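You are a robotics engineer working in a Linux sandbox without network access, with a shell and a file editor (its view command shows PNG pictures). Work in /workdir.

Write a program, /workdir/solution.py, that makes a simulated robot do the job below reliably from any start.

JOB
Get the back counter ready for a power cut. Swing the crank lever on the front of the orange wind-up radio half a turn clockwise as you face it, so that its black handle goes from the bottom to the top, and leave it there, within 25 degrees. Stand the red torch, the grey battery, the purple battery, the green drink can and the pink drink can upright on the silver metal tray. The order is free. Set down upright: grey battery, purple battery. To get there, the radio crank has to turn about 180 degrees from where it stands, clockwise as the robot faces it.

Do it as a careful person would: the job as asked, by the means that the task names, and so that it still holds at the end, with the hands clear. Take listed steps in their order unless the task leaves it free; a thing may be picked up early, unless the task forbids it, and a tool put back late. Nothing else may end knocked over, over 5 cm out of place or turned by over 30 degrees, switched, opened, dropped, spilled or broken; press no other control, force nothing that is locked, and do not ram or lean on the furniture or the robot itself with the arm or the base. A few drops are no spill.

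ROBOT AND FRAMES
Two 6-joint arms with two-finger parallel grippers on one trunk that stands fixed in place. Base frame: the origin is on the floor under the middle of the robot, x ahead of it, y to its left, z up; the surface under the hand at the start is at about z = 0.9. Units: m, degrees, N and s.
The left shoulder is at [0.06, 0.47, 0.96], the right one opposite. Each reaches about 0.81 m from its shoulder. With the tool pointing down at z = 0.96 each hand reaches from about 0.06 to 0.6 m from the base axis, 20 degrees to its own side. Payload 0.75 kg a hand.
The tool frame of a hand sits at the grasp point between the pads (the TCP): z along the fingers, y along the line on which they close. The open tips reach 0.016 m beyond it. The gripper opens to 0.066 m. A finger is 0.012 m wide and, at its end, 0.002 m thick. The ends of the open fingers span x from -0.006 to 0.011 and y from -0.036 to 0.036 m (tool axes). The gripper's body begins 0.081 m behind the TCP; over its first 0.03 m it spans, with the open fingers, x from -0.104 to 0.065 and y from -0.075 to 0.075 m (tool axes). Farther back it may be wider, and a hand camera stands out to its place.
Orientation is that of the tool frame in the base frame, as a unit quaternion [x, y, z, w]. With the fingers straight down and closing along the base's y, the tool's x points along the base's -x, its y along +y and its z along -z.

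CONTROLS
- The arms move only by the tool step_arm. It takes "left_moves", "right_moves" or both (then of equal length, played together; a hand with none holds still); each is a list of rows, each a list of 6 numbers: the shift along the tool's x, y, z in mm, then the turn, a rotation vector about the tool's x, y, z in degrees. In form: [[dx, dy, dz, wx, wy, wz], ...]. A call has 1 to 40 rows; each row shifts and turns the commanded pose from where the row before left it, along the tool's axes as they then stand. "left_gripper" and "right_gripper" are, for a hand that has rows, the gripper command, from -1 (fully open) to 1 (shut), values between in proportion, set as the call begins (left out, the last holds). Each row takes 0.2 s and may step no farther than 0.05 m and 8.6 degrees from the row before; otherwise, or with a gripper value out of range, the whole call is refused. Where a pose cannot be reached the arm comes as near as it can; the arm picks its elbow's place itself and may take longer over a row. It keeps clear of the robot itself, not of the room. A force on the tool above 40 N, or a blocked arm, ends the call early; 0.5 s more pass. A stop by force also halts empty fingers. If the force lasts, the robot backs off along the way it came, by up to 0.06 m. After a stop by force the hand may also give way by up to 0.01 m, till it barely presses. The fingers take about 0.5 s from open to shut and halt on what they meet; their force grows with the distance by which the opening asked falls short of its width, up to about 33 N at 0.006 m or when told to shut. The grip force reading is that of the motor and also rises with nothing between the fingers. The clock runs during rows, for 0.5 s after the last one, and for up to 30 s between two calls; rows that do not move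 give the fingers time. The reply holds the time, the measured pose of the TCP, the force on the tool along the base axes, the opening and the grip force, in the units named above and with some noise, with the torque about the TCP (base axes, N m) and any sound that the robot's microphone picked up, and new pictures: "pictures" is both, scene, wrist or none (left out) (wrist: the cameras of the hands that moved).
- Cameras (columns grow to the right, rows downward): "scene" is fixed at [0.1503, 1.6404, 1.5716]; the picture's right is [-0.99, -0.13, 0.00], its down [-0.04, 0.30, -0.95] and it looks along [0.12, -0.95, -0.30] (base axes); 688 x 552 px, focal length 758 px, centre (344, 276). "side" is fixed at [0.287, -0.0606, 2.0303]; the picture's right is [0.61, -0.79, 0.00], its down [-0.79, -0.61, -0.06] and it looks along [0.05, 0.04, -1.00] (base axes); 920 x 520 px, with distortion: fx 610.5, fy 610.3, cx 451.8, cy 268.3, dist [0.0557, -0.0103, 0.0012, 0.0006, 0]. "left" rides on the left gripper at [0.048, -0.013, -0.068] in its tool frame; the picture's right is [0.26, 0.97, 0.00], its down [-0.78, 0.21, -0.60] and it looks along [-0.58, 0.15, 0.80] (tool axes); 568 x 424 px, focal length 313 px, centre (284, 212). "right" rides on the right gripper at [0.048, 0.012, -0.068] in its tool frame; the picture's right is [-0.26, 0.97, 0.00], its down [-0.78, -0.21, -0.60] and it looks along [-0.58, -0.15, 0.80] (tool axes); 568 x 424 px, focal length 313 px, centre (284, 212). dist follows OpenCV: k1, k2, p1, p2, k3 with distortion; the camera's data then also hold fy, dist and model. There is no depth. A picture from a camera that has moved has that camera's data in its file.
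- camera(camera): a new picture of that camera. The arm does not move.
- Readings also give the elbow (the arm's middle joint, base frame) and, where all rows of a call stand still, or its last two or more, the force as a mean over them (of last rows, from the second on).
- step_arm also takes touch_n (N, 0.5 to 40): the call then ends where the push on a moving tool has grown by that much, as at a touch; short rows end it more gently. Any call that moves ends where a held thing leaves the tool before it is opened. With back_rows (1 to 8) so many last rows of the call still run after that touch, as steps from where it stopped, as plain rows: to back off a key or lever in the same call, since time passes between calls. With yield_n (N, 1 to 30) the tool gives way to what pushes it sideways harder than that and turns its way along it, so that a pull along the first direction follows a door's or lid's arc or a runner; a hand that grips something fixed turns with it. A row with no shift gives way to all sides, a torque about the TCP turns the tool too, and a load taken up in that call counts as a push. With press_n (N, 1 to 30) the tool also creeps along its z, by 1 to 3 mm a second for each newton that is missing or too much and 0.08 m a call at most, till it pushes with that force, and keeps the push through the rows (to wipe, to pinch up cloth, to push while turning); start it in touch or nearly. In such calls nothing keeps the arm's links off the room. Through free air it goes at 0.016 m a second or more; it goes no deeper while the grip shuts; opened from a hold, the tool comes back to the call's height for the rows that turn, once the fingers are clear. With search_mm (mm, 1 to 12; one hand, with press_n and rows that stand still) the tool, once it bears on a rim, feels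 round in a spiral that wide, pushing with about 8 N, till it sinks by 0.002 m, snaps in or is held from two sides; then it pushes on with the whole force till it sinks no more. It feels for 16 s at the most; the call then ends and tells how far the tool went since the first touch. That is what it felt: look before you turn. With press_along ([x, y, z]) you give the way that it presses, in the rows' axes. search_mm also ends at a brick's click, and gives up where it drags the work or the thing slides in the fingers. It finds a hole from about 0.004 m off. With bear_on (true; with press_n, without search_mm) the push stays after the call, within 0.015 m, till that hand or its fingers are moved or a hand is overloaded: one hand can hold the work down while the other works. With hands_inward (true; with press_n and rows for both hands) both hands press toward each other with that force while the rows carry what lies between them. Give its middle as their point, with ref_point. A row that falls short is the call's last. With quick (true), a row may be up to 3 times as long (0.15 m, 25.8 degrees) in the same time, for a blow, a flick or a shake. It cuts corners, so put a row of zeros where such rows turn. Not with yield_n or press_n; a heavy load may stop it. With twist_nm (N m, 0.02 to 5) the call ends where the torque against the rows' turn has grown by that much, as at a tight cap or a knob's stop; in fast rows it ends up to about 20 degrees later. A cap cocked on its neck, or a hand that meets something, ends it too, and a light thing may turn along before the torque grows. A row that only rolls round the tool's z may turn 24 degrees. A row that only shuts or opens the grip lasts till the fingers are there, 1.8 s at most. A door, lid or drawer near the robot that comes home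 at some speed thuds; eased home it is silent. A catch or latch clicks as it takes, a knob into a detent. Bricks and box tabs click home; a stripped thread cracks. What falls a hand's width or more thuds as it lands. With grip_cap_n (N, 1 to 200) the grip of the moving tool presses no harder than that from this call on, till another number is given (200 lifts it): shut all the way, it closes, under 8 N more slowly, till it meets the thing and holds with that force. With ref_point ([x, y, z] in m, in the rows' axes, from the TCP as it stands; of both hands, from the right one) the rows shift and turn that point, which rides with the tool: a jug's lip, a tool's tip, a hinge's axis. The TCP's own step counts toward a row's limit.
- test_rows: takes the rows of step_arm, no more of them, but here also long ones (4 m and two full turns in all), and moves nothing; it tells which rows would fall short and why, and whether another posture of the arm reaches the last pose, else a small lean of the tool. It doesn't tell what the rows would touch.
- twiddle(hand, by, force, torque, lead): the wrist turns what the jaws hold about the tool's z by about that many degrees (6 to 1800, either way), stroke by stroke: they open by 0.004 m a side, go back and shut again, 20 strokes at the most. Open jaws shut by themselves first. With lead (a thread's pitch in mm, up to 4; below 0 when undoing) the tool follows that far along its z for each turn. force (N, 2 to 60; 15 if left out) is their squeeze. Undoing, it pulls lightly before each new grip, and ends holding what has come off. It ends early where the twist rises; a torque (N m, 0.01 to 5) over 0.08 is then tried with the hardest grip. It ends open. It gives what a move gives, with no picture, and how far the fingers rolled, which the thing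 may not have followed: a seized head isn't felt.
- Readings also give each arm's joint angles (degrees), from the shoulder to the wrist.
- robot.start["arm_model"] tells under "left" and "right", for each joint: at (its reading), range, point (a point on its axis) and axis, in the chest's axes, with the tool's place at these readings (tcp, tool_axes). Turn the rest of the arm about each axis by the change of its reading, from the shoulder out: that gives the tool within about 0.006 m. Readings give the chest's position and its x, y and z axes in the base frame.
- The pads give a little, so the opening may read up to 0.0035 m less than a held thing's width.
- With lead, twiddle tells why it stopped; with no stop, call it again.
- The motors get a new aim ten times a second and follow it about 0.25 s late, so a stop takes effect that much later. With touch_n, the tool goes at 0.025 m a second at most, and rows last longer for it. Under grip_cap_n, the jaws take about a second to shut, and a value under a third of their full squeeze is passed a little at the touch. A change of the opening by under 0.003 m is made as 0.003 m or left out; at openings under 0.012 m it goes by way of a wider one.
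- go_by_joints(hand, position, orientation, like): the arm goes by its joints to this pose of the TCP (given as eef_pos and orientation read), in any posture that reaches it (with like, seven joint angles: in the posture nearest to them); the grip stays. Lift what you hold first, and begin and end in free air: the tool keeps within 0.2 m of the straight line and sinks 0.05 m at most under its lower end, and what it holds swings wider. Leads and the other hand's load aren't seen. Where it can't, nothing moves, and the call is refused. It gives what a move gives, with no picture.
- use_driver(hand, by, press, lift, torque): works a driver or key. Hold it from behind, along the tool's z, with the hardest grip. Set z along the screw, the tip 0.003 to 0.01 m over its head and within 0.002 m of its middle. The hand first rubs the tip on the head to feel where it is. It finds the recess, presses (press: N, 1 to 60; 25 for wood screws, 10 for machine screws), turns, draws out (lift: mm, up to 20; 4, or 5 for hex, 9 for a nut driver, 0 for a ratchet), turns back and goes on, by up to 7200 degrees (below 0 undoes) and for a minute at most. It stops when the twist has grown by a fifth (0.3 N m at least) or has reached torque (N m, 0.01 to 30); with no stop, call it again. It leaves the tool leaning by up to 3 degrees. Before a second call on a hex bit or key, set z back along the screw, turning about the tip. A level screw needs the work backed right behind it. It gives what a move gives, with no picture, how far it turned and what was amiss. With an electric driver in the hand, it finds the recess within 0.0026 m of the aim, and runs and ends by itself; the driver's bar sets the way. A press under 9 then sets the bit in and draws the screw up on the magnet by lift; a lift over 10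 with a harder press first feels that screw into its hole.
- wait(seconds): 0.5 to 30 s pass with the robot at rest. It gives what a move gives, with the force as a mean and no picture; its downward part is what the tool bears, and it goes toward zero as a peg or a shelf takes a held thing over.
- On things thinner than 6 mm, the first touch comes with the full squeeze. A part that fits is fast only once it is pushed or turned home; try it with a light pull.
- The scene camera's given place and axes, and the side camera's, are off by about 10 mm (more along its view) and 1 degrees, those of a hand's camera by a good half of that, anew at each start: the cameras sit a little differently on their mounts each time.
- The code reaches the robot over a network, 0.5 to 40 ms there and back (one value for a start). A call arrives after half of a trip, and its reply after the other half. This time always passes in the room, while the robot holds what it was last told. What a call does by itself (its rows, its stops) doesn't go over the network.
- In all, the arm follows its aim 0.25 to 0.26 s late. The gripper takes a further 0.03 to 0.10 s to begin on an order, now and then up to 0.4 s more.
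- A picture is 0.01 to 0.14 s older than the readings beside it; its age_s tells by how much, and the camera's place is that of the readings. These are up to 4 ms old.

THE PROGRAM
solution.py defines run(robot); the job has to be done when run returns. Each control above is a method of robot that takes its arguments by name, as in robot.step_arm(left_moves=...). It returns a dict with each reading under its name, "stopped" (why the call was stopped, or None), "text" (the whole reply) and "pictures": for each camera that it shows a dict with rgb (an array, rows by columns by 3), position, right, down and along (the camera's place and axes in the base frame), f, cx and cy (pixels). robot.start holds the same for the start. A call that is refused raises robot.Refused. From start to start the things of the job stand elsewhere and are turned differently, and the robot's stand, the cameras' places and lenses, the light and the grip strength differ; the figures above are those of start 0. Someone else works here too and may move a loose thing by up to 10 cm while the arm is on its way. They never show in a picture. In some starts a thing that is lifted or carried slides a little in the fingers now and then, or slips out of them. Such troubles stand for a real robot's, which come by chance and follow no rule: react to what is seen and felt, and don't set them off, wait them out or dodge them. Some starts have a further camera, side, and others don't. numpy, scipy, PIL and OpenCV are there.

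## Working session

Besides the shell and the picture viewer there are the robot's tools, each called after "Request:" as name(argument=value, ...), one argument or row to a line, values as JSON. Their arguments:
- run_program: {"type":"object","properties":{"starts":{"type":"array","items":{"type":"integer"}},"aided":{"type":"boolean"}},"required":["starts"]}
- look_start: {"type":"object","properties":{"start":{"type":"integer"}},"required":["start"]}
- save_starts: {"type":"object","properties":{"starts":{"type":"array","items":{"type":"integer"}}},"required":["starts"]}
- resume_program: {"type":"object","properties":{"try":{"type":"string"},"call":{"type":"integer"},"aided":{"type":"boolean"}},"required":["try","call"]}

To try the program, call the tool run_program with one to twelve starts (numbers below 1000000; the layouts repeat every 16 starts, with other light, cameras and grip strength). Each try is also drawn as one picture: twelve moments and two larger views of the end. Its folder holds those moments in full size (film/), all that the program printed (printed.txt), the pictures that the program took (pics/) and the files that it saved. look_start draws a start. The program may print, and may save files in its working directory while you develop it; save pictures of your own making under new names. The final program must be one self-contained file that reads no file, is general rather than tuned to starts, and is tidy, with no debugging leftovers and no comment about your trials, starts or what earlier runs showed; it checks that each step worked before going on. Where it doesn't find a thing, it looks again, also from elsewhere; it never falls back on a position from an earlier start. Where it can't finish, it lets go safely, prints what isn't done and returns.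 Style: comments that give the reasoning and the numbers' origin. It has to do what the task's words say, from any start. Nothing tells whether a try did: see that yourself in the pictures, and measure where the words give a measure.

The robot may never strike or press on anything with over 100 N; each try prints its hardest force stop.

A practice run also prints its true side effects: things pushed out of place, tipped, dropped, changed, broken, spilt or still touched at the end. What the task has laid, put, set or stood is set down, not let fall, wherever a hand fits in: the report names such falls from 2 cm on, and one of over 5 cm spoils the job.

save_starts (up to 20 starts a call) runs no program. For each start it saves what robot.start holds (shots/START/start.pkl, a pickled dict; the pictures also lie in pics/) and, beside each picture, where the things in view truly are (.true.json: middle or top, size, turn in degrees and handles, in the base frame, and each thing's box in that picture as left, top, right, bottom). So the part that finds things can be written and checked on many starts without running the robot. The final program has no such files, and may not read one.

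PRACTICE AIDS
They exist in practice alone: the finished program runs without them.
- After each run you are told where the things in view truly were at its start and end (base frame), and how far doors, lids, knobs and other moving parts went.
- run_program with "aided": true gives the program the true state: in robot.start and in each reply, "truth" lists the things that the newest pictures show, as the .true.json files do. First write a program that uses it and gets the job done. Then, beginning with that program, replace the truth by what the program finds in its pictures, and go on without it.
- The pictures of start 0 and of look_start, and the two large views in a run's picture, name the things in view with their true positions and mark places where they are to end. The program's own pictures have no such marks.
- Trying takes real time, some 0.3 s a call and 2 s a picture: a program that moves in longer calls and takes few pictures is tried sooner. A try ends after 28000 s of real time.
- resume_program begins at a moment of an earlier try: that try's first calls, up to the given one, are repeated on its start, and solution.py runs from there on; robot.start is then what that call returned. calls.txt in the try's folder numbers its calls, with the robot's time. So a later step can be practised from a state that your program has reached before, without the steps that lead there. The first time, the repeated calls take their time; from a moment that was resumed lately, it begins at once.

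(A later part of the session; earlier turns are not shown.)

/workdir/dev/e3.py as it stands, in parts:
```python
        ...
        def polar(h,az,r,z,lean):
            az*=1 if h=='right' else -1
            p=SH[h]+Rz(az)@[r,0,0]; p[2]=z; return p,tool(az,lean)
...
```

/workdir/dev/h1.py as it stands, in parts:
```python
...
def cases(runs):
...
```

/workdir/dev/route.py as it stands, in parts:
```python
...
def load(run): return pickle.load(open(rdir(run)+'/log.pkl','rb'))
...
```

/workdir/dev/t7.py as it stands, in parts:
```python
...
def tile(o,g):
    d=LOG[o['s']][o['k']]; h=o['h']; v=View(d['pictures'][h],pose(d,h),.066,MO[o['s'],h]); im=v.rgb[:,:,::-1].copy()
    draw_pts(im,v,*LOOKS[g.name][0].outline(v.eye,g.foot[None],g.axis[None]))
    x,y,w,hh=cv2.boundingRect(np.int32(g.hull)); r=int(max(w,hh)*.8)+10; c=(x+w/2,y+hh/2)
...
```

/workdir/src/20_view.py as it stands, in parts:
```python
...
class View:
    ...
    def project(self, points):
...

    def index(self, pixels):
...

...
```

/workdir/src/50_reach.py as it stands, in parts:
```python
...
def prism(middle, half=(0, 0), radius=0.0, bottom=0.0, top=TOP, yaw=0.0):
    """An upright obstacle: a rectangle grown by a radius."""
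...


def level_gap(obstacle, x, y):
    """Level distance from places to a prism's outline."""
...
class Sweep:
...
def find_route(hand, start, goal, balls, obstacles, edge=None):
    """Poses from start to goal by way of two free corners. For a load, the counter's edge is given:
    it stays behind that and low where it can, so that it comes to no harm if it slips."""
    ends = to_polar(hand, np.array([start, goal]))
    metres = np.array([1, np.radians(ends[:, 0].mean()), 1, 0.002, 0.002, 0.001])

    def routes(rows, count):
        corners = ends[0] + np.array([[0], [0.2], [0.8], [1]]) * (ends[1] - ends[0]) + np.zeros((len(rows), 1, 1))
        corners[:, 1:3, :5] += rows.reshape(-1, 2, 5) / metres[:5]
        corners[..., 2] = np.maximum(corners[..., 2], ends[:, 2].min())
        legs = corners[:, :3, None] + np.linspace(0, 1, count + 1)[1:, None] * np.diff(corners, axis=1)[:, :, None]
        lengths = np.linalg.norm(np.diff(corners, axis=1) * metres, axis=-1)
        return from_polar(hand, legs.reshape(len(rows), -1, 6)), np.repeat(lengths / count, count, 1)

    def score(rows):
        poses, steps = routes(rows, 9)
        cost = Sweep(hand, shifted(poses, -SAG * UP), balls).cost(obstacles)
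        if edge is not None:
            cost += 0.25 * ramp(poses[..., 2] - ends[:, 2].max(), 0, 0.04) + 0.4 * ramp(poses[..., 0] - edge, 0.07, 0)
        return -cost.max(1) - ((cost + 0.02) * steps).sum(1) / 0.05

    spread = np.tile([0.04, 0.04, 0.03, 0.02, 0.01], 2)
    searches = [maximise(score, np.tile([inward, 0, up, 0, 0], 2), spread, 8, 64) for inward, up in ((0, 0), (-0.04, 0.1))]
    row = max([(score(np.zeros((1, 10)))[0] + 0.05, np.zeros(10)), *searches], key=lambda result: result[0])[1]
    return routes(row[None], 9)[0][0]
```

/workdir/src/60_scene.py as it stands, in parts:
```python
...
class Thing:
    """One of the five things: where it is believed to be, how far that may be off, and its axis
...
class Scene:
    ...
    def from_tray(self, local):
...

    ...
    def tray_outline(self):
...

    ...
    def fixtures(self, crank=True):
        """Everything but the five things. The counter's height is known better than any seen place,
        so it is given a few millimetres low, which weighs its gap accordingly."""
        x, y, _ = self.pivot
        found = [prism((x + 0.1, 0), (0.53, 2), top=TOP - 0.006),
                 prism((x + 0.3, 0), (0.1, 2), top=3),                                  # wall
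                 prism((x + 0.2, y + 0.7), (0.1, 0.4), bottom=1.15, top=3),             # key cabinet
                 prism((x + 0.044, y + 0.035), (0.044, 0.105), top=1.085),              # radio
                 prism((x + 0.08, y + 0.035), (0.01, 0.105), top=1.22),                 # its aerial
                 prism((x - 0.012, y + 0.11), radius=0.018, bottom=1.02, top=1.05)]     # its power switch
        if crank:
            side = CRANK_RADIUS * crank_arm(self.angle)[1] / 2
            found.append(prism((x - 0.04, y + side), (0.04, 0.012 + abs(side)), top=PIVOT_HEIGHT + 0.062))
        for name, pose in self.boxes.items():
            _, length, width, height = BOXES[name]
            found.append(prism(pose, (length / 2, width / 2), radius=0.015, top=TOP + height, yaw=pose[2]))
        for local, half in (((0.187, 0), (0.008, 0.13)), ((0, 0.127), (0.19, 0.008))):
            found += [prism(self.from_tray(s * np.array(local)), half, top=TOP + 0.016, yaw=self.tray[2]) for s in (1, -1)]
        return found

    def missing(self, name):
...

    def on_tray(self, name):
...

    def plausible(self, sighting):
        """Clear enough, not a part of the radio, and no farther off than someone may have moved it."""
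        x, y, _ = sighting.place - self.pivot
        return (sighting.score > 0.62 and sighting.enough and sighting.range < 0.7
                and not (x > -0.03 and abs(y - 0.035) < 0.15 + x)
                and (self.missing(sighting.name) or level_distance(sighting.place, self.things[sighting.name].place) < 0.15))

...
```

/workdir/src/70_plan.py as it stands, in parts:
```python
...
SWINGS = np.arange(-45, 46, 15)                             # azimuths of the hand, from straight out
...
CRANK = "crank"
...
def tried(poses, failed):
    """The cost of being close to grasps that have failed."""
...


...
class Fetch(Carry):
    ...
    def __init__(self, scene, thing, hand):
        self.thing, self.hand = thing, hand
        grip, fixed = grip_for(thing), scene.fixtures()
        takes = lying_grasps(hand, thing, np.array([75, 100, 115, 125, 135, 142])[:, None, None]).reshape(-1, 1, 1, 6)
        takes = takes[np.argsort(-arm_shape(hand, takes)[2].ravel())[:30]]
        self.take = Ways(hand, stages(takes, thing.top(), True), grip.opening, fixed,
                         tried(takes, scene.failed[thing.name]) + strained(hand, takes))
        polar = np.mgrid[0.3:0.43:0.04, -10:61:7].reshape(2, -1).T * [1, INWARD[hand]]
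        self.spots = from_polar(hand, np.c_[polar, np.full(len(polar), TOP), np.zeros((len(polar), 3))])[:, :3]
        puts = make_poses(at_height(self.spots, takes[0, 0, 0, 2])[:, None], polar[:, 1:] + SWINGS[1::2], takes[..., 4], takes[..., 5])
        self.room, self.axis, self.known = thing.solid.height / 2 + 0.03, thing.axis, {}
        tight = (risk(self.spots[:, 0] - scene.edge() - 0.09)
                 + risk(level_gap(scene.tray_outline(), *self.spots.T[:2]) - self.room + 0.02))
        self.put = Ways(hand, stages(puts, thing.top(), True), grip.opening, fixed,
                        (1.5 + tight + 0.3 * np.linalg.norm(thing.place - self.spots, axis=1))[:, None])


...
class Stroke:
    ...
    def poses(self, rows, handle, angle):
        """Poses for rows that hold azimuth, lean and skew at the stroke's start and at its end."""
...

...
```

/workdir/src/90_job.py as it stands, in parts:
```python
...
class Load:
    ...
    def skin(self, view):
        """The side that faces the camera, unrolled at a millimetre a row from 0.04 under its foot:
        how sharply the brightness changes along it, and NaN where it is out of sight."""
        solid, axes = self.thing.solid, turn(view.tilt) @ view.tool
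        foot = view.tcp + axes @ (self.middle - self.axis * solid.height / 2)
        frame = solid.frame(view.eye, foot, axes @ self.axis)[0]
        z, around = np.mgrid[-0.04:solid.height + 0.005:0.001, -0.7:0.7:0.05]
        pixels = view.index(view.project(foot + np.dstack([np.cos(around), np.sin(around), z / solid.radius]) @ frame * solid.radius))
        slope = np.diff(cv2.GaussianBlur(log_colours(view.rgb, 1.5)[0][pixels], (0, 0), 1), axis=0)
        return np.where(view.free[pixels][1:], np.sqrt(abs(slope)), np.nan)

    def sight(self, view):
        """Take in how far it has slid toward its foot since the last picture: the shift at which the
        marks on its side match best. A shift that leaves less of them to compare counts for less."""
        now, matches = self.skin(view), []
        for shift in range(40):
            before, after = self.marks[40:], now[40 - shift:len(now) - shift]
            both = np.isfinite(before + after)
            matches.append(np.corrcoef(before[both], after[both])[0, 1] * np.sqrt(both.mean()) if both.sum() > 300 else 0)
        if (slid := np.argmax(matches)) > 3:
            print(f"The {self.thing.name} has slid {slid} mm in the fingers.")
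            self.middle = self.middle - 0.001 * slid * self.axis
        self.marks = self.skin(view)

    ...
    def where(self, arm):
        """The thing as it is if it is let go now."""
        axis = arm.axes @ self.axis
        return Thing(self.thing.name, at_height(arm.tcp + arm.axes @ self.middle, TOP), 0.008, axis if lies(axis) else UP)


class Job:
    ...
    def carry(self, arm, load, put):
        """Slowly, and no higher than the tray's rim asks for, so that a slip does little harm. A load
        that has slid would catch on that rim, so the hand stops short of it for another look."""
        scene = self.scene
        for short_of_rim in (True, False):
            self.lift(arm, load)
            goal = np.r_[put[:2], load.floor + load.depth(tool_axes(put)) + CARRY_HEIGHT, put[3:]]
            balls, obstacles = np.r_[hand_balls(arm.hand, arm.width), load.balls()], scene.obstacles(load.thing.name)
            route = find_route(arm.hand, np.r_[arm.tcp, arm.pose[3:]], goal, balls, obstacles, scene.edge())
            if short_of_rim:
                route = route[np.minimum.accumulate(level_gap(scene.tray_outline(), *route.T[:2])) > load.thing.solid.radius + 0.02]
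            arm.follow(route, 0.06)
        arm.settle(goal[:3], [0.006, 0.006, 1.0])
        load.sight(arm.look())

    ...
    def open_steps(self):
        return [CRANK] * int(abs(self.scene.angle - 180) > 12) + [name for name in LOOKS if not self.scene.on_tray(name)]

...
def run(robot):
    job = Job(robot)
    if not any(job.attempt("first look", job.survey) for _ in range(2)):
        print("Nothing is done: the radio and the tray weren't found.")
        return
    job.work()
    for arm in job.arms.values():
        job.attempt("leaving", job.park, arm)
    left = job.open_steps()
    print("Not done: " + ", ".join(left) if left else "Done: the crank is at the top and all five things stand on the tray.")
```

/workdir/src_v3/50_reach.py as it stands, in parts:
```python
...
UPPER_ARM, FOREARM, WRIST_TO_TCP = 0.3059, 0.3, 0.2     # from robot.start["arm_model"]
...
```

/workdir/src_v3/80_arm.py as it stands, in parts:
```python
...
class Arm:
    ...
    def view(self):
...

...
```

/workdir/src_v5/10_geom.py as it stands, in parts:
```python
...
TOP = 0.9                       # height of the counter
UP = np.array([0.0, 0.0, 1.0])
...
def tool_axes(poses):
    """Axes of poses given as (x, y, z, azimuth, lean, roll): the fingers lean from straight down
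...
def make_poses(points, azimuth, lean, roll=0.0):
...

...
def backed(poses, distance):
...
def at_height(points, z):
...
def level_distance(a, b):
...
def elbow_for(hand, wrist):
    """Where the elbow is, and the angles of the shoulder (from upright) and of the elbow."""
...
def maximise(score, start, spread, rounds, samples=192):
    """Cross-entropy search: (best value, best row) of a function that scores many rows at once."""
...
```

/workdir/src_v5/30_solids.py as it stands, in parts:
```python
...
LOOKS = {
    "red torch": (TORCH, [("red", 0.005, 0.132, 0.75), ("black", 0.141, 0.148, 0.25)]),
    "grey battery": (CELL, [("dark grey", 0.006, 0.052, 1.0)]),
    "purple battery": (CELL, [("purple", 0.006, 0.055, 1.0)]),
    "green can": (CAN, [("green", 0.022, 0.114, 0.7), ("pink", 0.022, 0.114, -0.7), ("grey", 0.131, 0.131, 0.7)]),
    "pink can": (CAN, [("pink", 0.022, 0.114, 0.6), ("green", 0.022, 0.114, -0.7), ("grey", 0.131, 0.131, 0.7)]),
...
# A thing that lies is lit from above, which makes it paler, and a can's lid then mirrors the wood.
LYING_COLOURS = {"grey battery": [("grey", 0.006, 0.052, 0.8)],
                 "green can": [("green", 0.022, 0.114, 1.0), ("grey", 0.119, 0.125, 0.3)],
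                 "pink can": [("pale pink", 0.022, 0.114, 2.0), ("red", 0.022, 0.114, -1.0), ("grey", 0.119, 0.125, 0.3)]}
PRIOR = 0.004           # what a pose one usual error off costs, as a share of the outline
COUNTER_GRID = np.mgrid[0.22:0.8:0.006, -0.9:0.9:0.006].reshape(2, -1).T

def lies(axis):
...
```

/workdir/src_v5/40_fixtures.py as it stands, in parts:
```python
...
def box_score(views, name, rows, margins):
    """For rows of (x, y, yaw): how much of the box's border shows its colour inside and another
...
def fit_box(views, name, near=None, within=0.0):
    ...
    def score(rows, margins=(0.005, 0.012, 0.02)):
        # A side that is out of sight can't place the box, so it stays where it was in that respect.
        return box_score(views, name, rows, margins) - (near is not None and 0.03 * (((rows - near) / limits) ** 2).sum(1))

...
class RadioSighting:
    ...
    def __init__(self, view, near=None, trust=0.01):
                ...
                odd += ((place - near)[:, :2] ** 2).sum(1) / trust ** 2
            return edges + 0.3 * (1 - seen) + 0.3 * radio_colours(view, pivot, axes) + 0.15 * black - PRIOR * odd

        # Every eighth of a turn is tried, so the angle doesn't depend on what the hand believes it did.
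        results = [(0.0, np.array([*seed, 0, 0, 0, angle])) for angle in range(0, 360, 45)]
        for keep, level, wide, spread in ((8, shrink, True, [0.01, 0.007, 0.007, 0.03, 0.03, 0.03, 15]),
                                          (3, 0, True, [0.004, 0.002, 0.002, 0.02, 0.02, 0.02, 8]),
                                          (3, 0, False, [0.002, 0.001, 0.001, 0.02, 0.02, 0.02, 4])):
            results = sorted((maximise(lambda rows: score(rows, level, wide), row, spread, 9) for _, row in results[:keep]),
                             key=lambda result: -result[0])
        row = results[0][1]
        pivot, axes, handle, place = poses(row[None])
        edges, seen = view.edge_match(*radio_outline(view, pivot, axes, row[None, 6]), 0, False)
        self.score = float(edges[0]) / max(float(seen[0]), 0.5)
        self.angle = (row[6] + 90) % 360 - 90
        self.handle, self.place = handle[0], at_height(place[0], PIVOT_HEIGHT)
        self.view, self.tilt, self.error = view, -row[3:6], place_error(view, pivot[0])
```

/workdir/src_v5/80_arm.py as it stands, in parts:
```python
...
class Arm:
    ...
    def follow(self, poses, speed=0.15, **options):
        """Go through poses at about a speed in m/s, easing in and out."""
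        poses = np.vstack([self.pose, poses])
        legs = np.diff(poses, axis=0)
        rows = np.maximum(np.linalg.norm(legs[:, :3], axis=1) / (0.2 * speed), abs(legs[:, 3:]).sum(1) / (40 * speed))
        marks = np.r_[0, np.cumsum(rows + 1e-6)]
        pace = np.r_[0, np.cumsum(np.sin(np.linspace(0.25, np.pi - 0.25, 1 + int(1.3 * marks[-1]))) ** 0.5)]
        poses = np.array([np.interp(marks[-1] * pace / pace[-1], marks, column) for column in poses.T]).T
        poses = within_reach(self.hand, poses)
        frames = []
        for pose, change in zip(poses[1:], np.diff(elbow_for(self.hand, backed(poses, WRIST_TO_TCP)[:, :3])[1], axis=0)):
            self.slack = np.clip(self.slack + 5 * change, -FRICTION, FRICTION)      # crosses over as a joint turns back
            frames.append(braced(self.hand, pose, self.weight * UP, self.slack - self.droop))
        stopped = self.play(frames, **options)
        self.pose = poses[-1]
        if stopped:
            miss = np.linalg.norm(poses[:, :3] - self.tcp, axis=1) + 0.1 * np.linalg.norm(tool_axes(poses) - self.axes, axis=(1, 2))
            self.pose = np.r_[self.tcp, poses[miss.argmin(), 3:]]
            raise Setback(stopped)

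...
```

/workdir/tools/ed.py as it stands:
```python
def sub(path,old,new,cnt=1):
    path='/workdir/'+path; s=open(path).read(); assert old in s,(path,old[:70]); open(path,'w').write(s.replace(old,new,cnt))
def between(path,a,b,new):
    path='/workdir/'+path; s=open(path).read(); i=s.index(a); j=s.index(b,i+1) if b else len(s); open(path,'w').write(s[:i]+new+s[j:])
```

```bash
cd /workdir && PYTHONPATH=tools python - <<'EOF'
from ed import *
sub('src/30_solids.py','''LYING_COLOURS = {"grey battery": [("grey", 0.006, 0.052, 0.8)],
                 "green can": [("green", 0.022, 0.114, 1.0), ("grey", 0.119, 0.125, 0.3)],
                 "pink can": [("pale pink", 0.022, 0.114, 2.0), ("red", 0.022, 0.114, -1.0), ("grey", 0.119, 0.125, 0.3)]}''','''LYING_COLOURS = {
    "grey battery": [("grey", 0.006, 0.052, 0.8)],
    "green can": [("green", 0.022, 0.114, 1.0), ("grey", 0.119, 0.125, 0.3)],
    "pink can": [("pale pink", 0.022, 0.114, 2.0), ("red", 0.022, 0.114, -1.0), ("grey", 0.119, 0.125, 0.3)],
}''')
sub('src/40_fixtures.py','''        return box_score(views, name, rows, margins) - (near is not None and 0.03 * (((rows - near) / limits) ** 2).sum(1))''','''        drift = 0 if near is None else (((rows - near) / limits) ** 2).sum(1)
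        return box_score(views, name, rows, margins) - 0.03 * drift''')
sub('src/40_fixtures.py','''            results = sorted((maximise(lambda rows: score(rows, level, wide), row, spread, 9) for _, row in results[:keep]),
                             key=lambda result: -result[0])''','''            results = [maximise(lambda rows: score(rows, level, wide), row, spread, 9) for _, row in results[:keep]]
            results.sort(key=lambda result: -result[0])''')
sub('src/50_reach.py','''    searches = [maximise(score, np.tile([inward, 0, up, 0, 0], 2), spread, 8, 64) for inward, up in ((0, 0), (-0.04, 0.1))]''','''    searches = [maximise(score, np.tile([inward, 0, up, 0, 0], 2), spread, 8, 64)
                for inward, up in ((0, 0), (-0.04, 0.1))]''')
sub('src/60_scene.py','''            found += [prism(self.from_tray(s * np.array(local)), half, top=TOP + 0.016, yaw=self.tray[2]) for s in (1, -1)]''','''            rims = self.from_tray(np.outer([1, -1], local))
            found += [prism(middle, half, top=TOP + 0.016, yaw=self.tray[2]) for middle in rims]''')
sub('src/60_scene.py','''        x, y, _ = sighting.place - self.pivot
        return (sighting.score > 0.62 and sighting.enough and sighting.range < 0.7
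                and not (x > -0.03 and abs(y - 0.035) < 0.15 + x)
                and (self.missing(sighting.name) or level_distance(sighting.place, self.things[sighting.name].place) < 0.15))''','''        name, (x, y, _) = sighting.name, sighting.place - self.pivot
        return (sighting.score > 0.62 and sighting.enough and sighting.range < 0.7
                and not (x > -0.03 and abs(y - 0.035) < 0.15 + x)
                and (self.missing(name) or level_distance(sighting.place, self.things[name].place) < 0.15))''')
sub('src/70_plan.py','''        puts = make_poses(at_height(self.spots, takes[0, 0, 0, 2])[:, None], polar[:, 1:] + SWINGS[1::2], takes[..., 4], takes[..., 5])''','''        puts = make_poses(at_height(self.spots, takes[0, 0, 0, 2])[:, None], polar[:, 1:] + SWINGS[1::2],
                          takes[..., 4], takes[..., 5])''')
sub('src/80_arm.py','''        frames = []
        for pose, change in zip(poses[1:], np.diff(elbow_for(self.hand, backed(poses, WRIST_TO_TCP)[:, :3])[1], axis=0)):''','''        frames, angles = [], elbow_for(self.hand, backed(poses, WRIST_TO_TCP)[:, :3])[1]
        for pose, change in zip(poses[1:], np.diff(angles, axis=0)):''')
sub('src/80_arm.py','''            miss = np.linalg.norm(poses[:, :3] - self.tcp, axis=1) + 0.1 * np.linalg.norm(tool_axes(poses) - self.axes, axis=(1, 2))''','''            miss = (np.linalg.norm(poses[:, :3] - self.tcp, axis=1)
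                    + 0.1 * np.linalg.norm(tool_axes(poses) - self.axes, axis=(1, 2)))''')
J='src/90_job.py'
sub(J,'''        pixels = view.index(view.project(foot + np.dstack([np.cos(around), np.sin(around), z / solid.radius]) @ frame * solid.radius))''','''        local = np.dstack([solid.radius * np.cos(around), solid.radius * np.sin(around), z])
        pixels = view.index(view.project(foot + local @ frame))''')
sub(J,'''        now, matches = self.skin(view), []
        for shift in range(40):
            before, after = self.marks[40:], now[40 - shift:len(now) - shift]
            both = np.isfinite(before + after)
            matches.append(np.corrcoef(before[both], after[both])[0, 1] * np.sqrt(both.mean()) if both.sum() > 300 else 0)
        if (slid := np.argmax(matches)) > 3:''','''        now, matches = self.skin(view), np.zeros(40)
        for shift in range(40):
            before, after = self.marks[40:], now[40 - shift:len(now) - shift]
            both = np.isfinite(before + after)
            if both.sum() > 300:
                matches[shift] = np.corrcoef(before[both], after[both])[0, 1] * np.sqrt(both.mean())
        if (slid := np.nan_to_num(matches).argmax()) > 3:''')
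sub(J,'''        return Thing(self.thing.name, at_height(arm.tcp + arm.axes @ self.middle, TOP), 0.008, axis if lies(axis) else UP)''','''        place = at_height(arm.tcp + arm.axes @ self.middle, TOP)
        return Thing(self.thing.name, place, 0.008, axis if lies(axis) else UP)''')
sub(J,'''                route = route[np.minimum.accumulate(level_gap(scene.tray_outline(), *route.T[:2])) > load.thing.solid.radius + 0.02]''','''                gaps = level_gap(scene.tray_outline(), *route.T[:2]) - load.thing.solid.radius
                route = route[np.minimum.accumulate(gaps) > 0.02]''')
sub(J,'''        return [CRANK] * int(abs(self.scene.angle - 180) > 12) + [name for name in LOOKS if not self.scene.on_tray(name)]''','''        """The crank counts as done within half of the 25 degrees that are allowed."""
        things = [name for name in LOOKS if not self.scene.on_tray(name)]
        return things if abs(self.scene.angle - 180) <= 12 else [CRANK, *things]''')
sub(J,'''    print("Not done: " + ", ".join(left) if left else "Done: the crank is at the top and all five things stand on the tray.")''','''    print("Not done: " + ", ".join(left) if left else "Done: the crank is at the top and the things are on the tray.")''')
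EOF
tools/build.sh; awk 'length>120{print FILENAME": "FNR": "length}' src/*.py; export OMP_NUM_THREADS=1 OPENBLAS_NUM_THREADS=1; cd dev; cat > h3.py <<'EOF'
from h1 import *
import io,contextlib
C=list(cases(['025_start49','025_start50']))
for g in range(0,len(C),6):
    G=C[g:g+6]; txt=[]
    for a,b in ((0,1),(0,2),(0,3),(0,4),(4,5),(0,5),(5,2)):
        ld=copy(G[0][3]); m0=ld.middle; ld.marks=ld.skin(G[a][2])
        with contextlib.redirect_stdout(io.StringIO()): ld.sight(G[b][2])
        txt.append('%2.0f/%3.0f'%(1000*np.linalg.norm(ld.middle-m0),G[a][4]-G[b][4]))
    print(ld.thing.name[:7],' | '.join(txt))
EOF
python h3.py
```

```text
1985 solution.py
red tor 12/ 12 | 17/ 18 |  0/  3 |  0/  0 |  0/  0 |  0/  1 | 18/ 18
grey ba  8/  8 | 15/ 16 |  0/  0 |  0/  1 |  0/ -0 |  0/  1 | 13/ 15
purple  10/  9 | 17/ 16 |  0/  2 | 36/ -2 |  0/ -2 | 37/ -4 | 19/ 20
green c 13/ 13 | 28/ 26 |  6/  6 |  0/  2 |  0/ -1 |  6/  2 | 24/ 24
pink ca  8/  9 |  9/ 21 |  7/  8 |  0/  1 |  0/ -1 |  0/  0 | 20/ 21
red tor 11/ 11 | 17/ 17 |  0/  3 |  0/  2 |  0/  2 |  0/  3 | 14/ 14
pink ca  4/ 16 | 32/ 28 |  0/  3 |  0/  0 |  0/ -3 |  0/ -3 | 23/ 30
purple  10/  9 | 18/ 16 |  6/  5 |  6/  5 |  0/  0 |  6/  5 | 12/ 11
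grey ba  6/  7 | 15/ 16 |  0/  3 |  0/  3 |  0/ -3 |  0/ -0 | 11/ 17
green c 19/ 18 | 20/ 31 |  5/  6 |  0/  0 |  0/  0 |  0/  0 | 31/ 30
```

```bash
cd /workdir && PYTHONPATH=tools python - <<'EOF'
from ed import *
J='src/90_job.py'
sub(J,'''        marks on its side match best. A shift that leaves less of them to compare counts for less."""
        now, matches = self.skin(view), np.zeros(40)
        for shift in range(40):''','''        marks on its side match best. A shift that leaves less of them to compare counts for less, and
        one that would take its top out of the pads isn't tried."""
        now, matches = self.skin(view), np.zeros(40)
        room = self.thing.solid.height / 2 + self.middle @ self.axis + 0.008
        for shift in range(min(int(1000 * room), 40)):''')
EOF
tools/build.sh; export OMP_NUM_THREADS=1 OPENBLAS_NUM_THREADS=1; (cd dev; python h3.py); cp -r src src_v6
```

```text
1987 solution.py
red tor 12/ 12 | 17/ 18 |  0/  3 |  0/  0 |  0/  0 |  0/  1 | 18/ 18
grey ba  8/  8 | 15/ 16 |  0/  0 |  0/  1 |  0/ -0 |  0/  1 | 13/ 15
purple  10/  9 | 17/ 16 |  0/  2 |  0/ -2 |  0/ -2 |  0/ -4 | 19/ 20
green c 13/ 13 | 28/ 26 |  6/  6 |  0/  2 |  0/ -1 |  6/  2 | 24/ 24
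pink ca  8/  9 |  9/ 21 |  7/  8 |  0/  1 |  0/ -1 |  0/  0 | 20/ 21
red tor 11/ 11 | 17/ 17 |  0/  3 |  0/  2 |  0/  2 |  0/  3 | 14/ 14
pink ca  4/ 16 | 32/ 28 |  0/  3 |  0/  0 |  0/ -3 |  0/ -3 | 23/ 30
purple  10/  9 | 18/ 16 |  6/  5 |  6/  5 |  0/  0 |  6/  5 | 12/ 11
grey ba  6/  7 | 15/ 16 |  0/  3 |  0/  3 |  0/ -3 |  0/ -0 | 11/ 17
green c 19/ 18 | 20/ 31 |  5/  6 |  0/  0 |  0/  0 |  0/  0 | 31/ 30
```

Request:
run_program(
  starts=[52,53,54,55,56,57],
  aided=true,
)

```text
start 52: the program ran to its end; ended at 563 s after 249 calls; force stops 0; side effects: none; picture: runs/027_start52/film.png
truly, at the start (base frame, m): radio crank middle [0.657, 0.14, 0.961], turned to 0.0 degrees (shut 0.0, open 360.0); torch battery middle [0.341, -0.252, 0.93], turned -22.0 degrees; baking tray middle [0.479, 0.142, 0.909], turned 102.0 degrees; torch middle [0.402, -0.143, 0.975], turned 105.0 degrees; torch battery middle [0.511, -0.242, 0.93], turned -160.0 degrees; drink can middle [0.344, 0.523, 0.967], turned -59.0 degrees; drink can middle [0.433, 0.468, 0.967], turned -3.0 degrees; wind-up radio power switch middle [0.67, 0.25, 1.035], turned to 0.0 degrees (shut 0.0, open 90.0); pod key middle [0.599, 0.43, 0.904], turned -72.0 degrees; pod key middle [0.599, 0.487, 0.904], turned -78.0 degrees; pod key middle [0.6, 0.543, 0.904], turned -84.0 degrees
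truly, at the end (base frame, m): radio crank middle [0.657, 0.141, 1.009], turned to 178.5 degrees (shut 0.0, open 360.0); torch battery middle [0.412, 0.091, 0.934], turned 14.0 degrees; baking tray middle [0.479, 0.142, 0.909], turned 102.0 degrees; torch middle [0.521, 0.044, 0.979], turned 62.0 degrees; torch battery middle [0.426, -0.003, 0.934], turned -118.0 degrees; drink can middle [0.498, 0.142, 0.971], turned -105.0 degrees; drink can middle [0.419, 0.222, 0.971], turned -38.0 degrees
truly, parts that move: radio crank turns from 0 (shut) to 360 (open) degrees: 0 at the start, 0 to 178.5 on the way, 178.5 at the end; wind-up radio power switch turns from 0 (shut) to 90 (open) degrees: 0 at the start, 0 to 0 on the way, 0 at the end
Done: the crank is at the top and the things are on the tray.
calls 250 time 563.0 cpu 89

start 53: the program ran to its end; ended at 533 s after 255 calls; force stops 0; side effects: none; picture: runs/027_start53/film.png
truly, at the start (base frame, m): radio crank middle [0.657, -0.11, 0.961], turned to 0.0 degrees (shut 0.0, open 360.0); torch battery middle [0.504, -0.434, 0.93], turned 68.0 degrees; baking tray middle [0.443, -0.106, 0.909], turned -68.0 degrees; torch middle [0.416, -0.398, 0.975], turned -16.0 degrees; torch battery middle [0.688, -0.394, 0.93], turned -2.0 degrees; drink can middle [0.445, 0.176, 0.967], turned -4.0 degrees; drink can middle [0.482, 0.272, 0.967], turned -169.0 degrees; wind-up radio power switch middle [0.67, 0.0, 1.035], turned to 0.0 degrees (shut 0.0, open 90.0); pod key middle [0.674, 0.18, 0.904], turned -72.0 degrees
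truly, at the end (base frame, m): radio crank middle [0.657, -0.11, 1.009], turned to 180.4 degrees (shut 0.0, open 360.0); torch battery middle [0.399, -0.257, 0.934], turned 125.0 degrees; baking tray middle [0.443, -0.106, 0.909], turned -68.0 degrees; torch middle [0.483, -0.197, 0.979], turned 5.0 degrees; torch battery middle [0.371, -0.161, 0.934], turned -11.0 degrees; drink can middle [0.452, -0.059, 0.971], turned -71.0 degrees; drink can middle [0.358, 0.002, 0.971], turned 159.0 degrees
truly, parts that move: radio crank turns from 0 (shut) to 360 (open) degrees: 0 at the start, 0 to 180.4 on the way, 180.4 at the end; wind-up radio power switch turns from 0 (shut) to 90 (open) degrees: 0 at the start, 0 to 0 on the way, 0 at the end; pod key cabinet door turns from 0 (shut) to 105 (open) degrees: 0 at the start, 0 to 0 on the way, 0 at the end; petty cash box lid turns from 0 (shut) to 105 (open) degrees: -0 at the start, -0 to -0 on the way, -0 at the end
Done: the crank is at the top and the things are on the tray.
calls 256 time 532.9 cpu 73

start 54: the program ran to its end; ended at 554 s after 264 calls; force stops 0; side effects: none; picture: runs/027_start54/film.png
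truly, at the start (base frame, m): radio crank middle [0.657, 0.09, 0.961], turned to 0.0 degrees (shut 0.0, open 360.0); torch battery middle [0.436, -0.276, 0.93], turned 2.0 degrees; baking tray middle [0.387, 0.072, 0.909], turned -77.0 degrees; torch middle [0.285, -0.231, 0.975], turned 58.0 degrees; torch battery middle [0.562, -0.21, 0.93], turned -134.0 degrees; drink can middle [0.324, 0.351, 0.967], turned -179.0 degrees; drink can middle [0.375, 0.442, 0.967], turned 24.0 degrees; pod key middle [0.535, 0.38, 0.904], turned -72.0 degrees; wind-up radio power switch middle [0.67, 0.2, 1.035], turned to 0.0 degrees (shut 0.0, open 90.0); pod key middle [0.536, 0.436, 0.904], turned -78.0 degrees
truly, at the end (base frame, m): radio crank middle [0.657, 0.09, 1.009], turned to 179.8 degrees (shut 0.0, open 360.0); torch battery middle [0.316, 0.059, 0.934], turned -3.0 degrees; baking tray middle [0.387, 0.072, 0.909], turned -77.0 degrees; torch middle [0.375, -0.022, 0.979], turned 65.0 degrees; torch battery middle [0.479, -0.032, 0.934], turned -110.0 degrees; drink can middle [0.42, 0.084, 0.971], turned 125.0 degrees; drink can middle [0.331, 0.159, 0.971], turned -7.0 degrees
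truly, parts that move: radio crank turns from 0 (shut) to 360 (open) degrees: 0 at the start, -0.2 to 179.8 on the way, 179.8 at the end; wind-up radio power switch turns from 0 (shut) to 90 (open) degrees: 0 at the start, 0 to 0 on the way, 0 at the end
The red torch has slid 4 mm in the fingers.
The pink can has slid 18 mm in the fingers.
Setback (pink can): stopped in row 12 (left hand): the held thing left the tool; the commanded pose is now the measured one
Done: the crank is at the top and the things are on the tray.
calls 265 time 553.6 cpu 77

start 55: the program ran to its end; ended at 561 s after 259 calls; force stops 0; side effects: none; picture: runs/027_start55/film.png
truly, at the start (base frame, m): radio crank middle [0.707, 0.14, 0.961], turned to 0.0 degrees (shut 0.0, open 360.0); torch battery middle [0.442, -0.279, 0.93], turned 131.0 degrees; baking tray middle [0.554, 0.101, 0.909], turned 91.0 degrees; torch middle [0.354, -0.107, 0.975], turned -111.0 degrees; torch battery middle [0.554, -0.133, 0.93], turned -88.0 degrees; drink can middle [0.572, 0.522, 0.967], turned -87.0 degrees; drink can middle [0.551, 0.427, 0.967], turned -86.0 degrees; wind-up radio power switch middle [0.72, 0.25, 1.035], turned to 0.0 degrees (shut 0.0, open 90.0); pod key middle [0.727, 0.43, 0.904], turned -72.0 degrees
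truly, at the end (base frame, m): radio crank middle [0.707, 0.138, 1.008], turned to 184.8 degrees (shut 0.0, open 360.0); torch battery middle [0.491, -0.026, 0.934], turned -180.0 degrees; baking tray middle [0.554, 0.101, 0.909], turned 91.0 degrees; torch middle [0.523, 0.065, 0.98], turned -72.0 degrees; torch battery middle [0.585, -0.026, 0.934], turned -131.0 degrees; drink can middle [0.519, 0.227, 0.971], turned -139.0 degrees; drink can middle [0.487, 0.1, 0.971], turned -138.0 degrees
truly, parts that move: radio crank turns from 0 (shut) to 360 (open) degrees: 0 at the start, -0.1 to 184.8 on the way, 184.8 at the end; wind-up radio power switch turns from 0 (shut) to 90 (open) degrees: 0 at the start, 0 to 0 on the way, 0 at the end; pod key cabinet door turns from 0 (shut) to 105 (open) degrees: 0 at the start, 0 to 0 on the way, 0 at the end; petty cash box lid turns from 0 (shut) to 105 (open) degrees: -0 at the start, -0 to -0 on the way, -0 at the end
Setback (first look): the radio or the tray isn't in sight
Done: the crank is at the top and the things are on the tray.
calls 260 time 560.7 cpu 77

start 56: the program ran to its end; ended at 595 s after 257 calls; force stops 0; side effects: none; picture: runs/027_start56/film.png
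truly, at the start (base frame, m): radio crank middle [0.707, 0.14, 0.961], turned to 0.0 degrees (shut 0.0, open 360.0); torch battery middle [0.504, -0.3, 0.93], turned 107.0 degrees; baking tray middle [0.484, -0.008, 0.909], turned -5.0 degrees; torch middle [0.334, -0.369, 0.975], turned 44.0 degrees; torch battery middle [0.467, -0.229, 0.93], turned -177.0 degrees; drink can middle [0.331, 0.406, 0.967], turned 176.0 degrees; drink can middle [0.42, 0.23, 0.967], turned 32.0 degrees; pod key middle [0.616, 0.494, 0.904], turned -90.0 degrees; pod key middle [0.616, 0.438, 0.904], turned -84.0 degrees
truly, at the end (base frame, m): radio crank middle [0.707, 0.138, 1.008], turned to 185.9 degrees (shut 0.0, open 360.0); torch battery middle [0.553, -0.073, 0.934], turned -145.0 degrees; baking tray middle [0.484, -0.008, 0.909], turned -5.0 degrees; torch middle [0.338, -0.064, 0.979], turned 79.0 degrees; torch battery middle [0.431, -0.066, 0.934], turned -101.0 degrees; drink can middle [0.375, 0.034, 0.971], turned 136.0 degrees; drink can middle [0.498, 0.027, 0.971], turned 37.0 degrees
truly, parts that move: radio crank turns from 0 (shut) to 360 (open) degrees: 0 at the start, 0 to 185.9 on the way, 185.9 at the end; wind-up radio power switch turns from 0 (shut) to 90 (open) degrees: 0 at the start, 0 to 0 on the way, 0 at the end
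Done: the crank is at the top and the things are on the tray.
calls 258 time 595.0 cpu 87

start 57: the program ran to its end; ended at 545 s after 253 calls; force stops 0; side effects: none; picture: runs/027_start57/film.png
truly, at the start (base frame, m): radio crank middle [0.657, 0.04, 0.961], turned to 0.0 degrees (shut 0.0, open 360.0); torch battery middle [0.464, -0.27, 0.93], turned -125.0 degrees; baking tray middle [0.453, -0.009, 0.909], turned 162.0 degrees; torch middle [0.442, -0.361, 0.975], turned 6.0 degrees; torch battery middle [0.54, -0.308, 0.93], turned 175.0 degrees; drink can middle [0.35, 0.389, 0.967], turned 136.0 degrees; drink can middle [0.479, 0.392, 0.967], turned 96.0 degrees; wind-up radio power switch middle [0.67, 0.15, 1.035], turned to 0.0 degrees (shut 0.0, open 90.0); pod key middle [0.612, 0.33, 0.904], turned -72.0 degrees
truly, at the end (base frame, m): radio crank middle [0.657, 0.038, 1.008], turned to 184.7 degrees (shut 0.0, open 360.0); torch battery middle [0.542, -0.03, 0.934], turned -63.0 degrees; baking tray middle [0.453, -0.009, 0.909], turned 162.0 degrees; torch middle [0.353, -0.018, 0.979], turned 47.0 degrees; torch battery middle [0.464, -0.081, 0.934], turned -166.0 degrees; drink can middle [0.462, 0.03, 0.971], turned 58.0 degrees; drink can middle [0.378, 0.088, 0.971], turned 39.0 degrees
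truly, parts that move: radio crank turns from 0 (shut) to 360 (open) degrees: 0 at the start, -0.2 to 184.7 on the way, 184.7 at the end; wind-up radio power switch turns from 0 (shut) to 90 (open) degrees: 0 at the start, 0 to 0 on the way, 0 at the end; pod key cabinet door turns from 0 (shut) to 105 (open) degrees: 0 at the start, 0 to 0 on the way, 0 at the end
Setback (purple battery): the purple battery doesn't show where it was
Done: the crank is at the top and the things are on the tray.
calls 254 time 545.4 cpu 75
```

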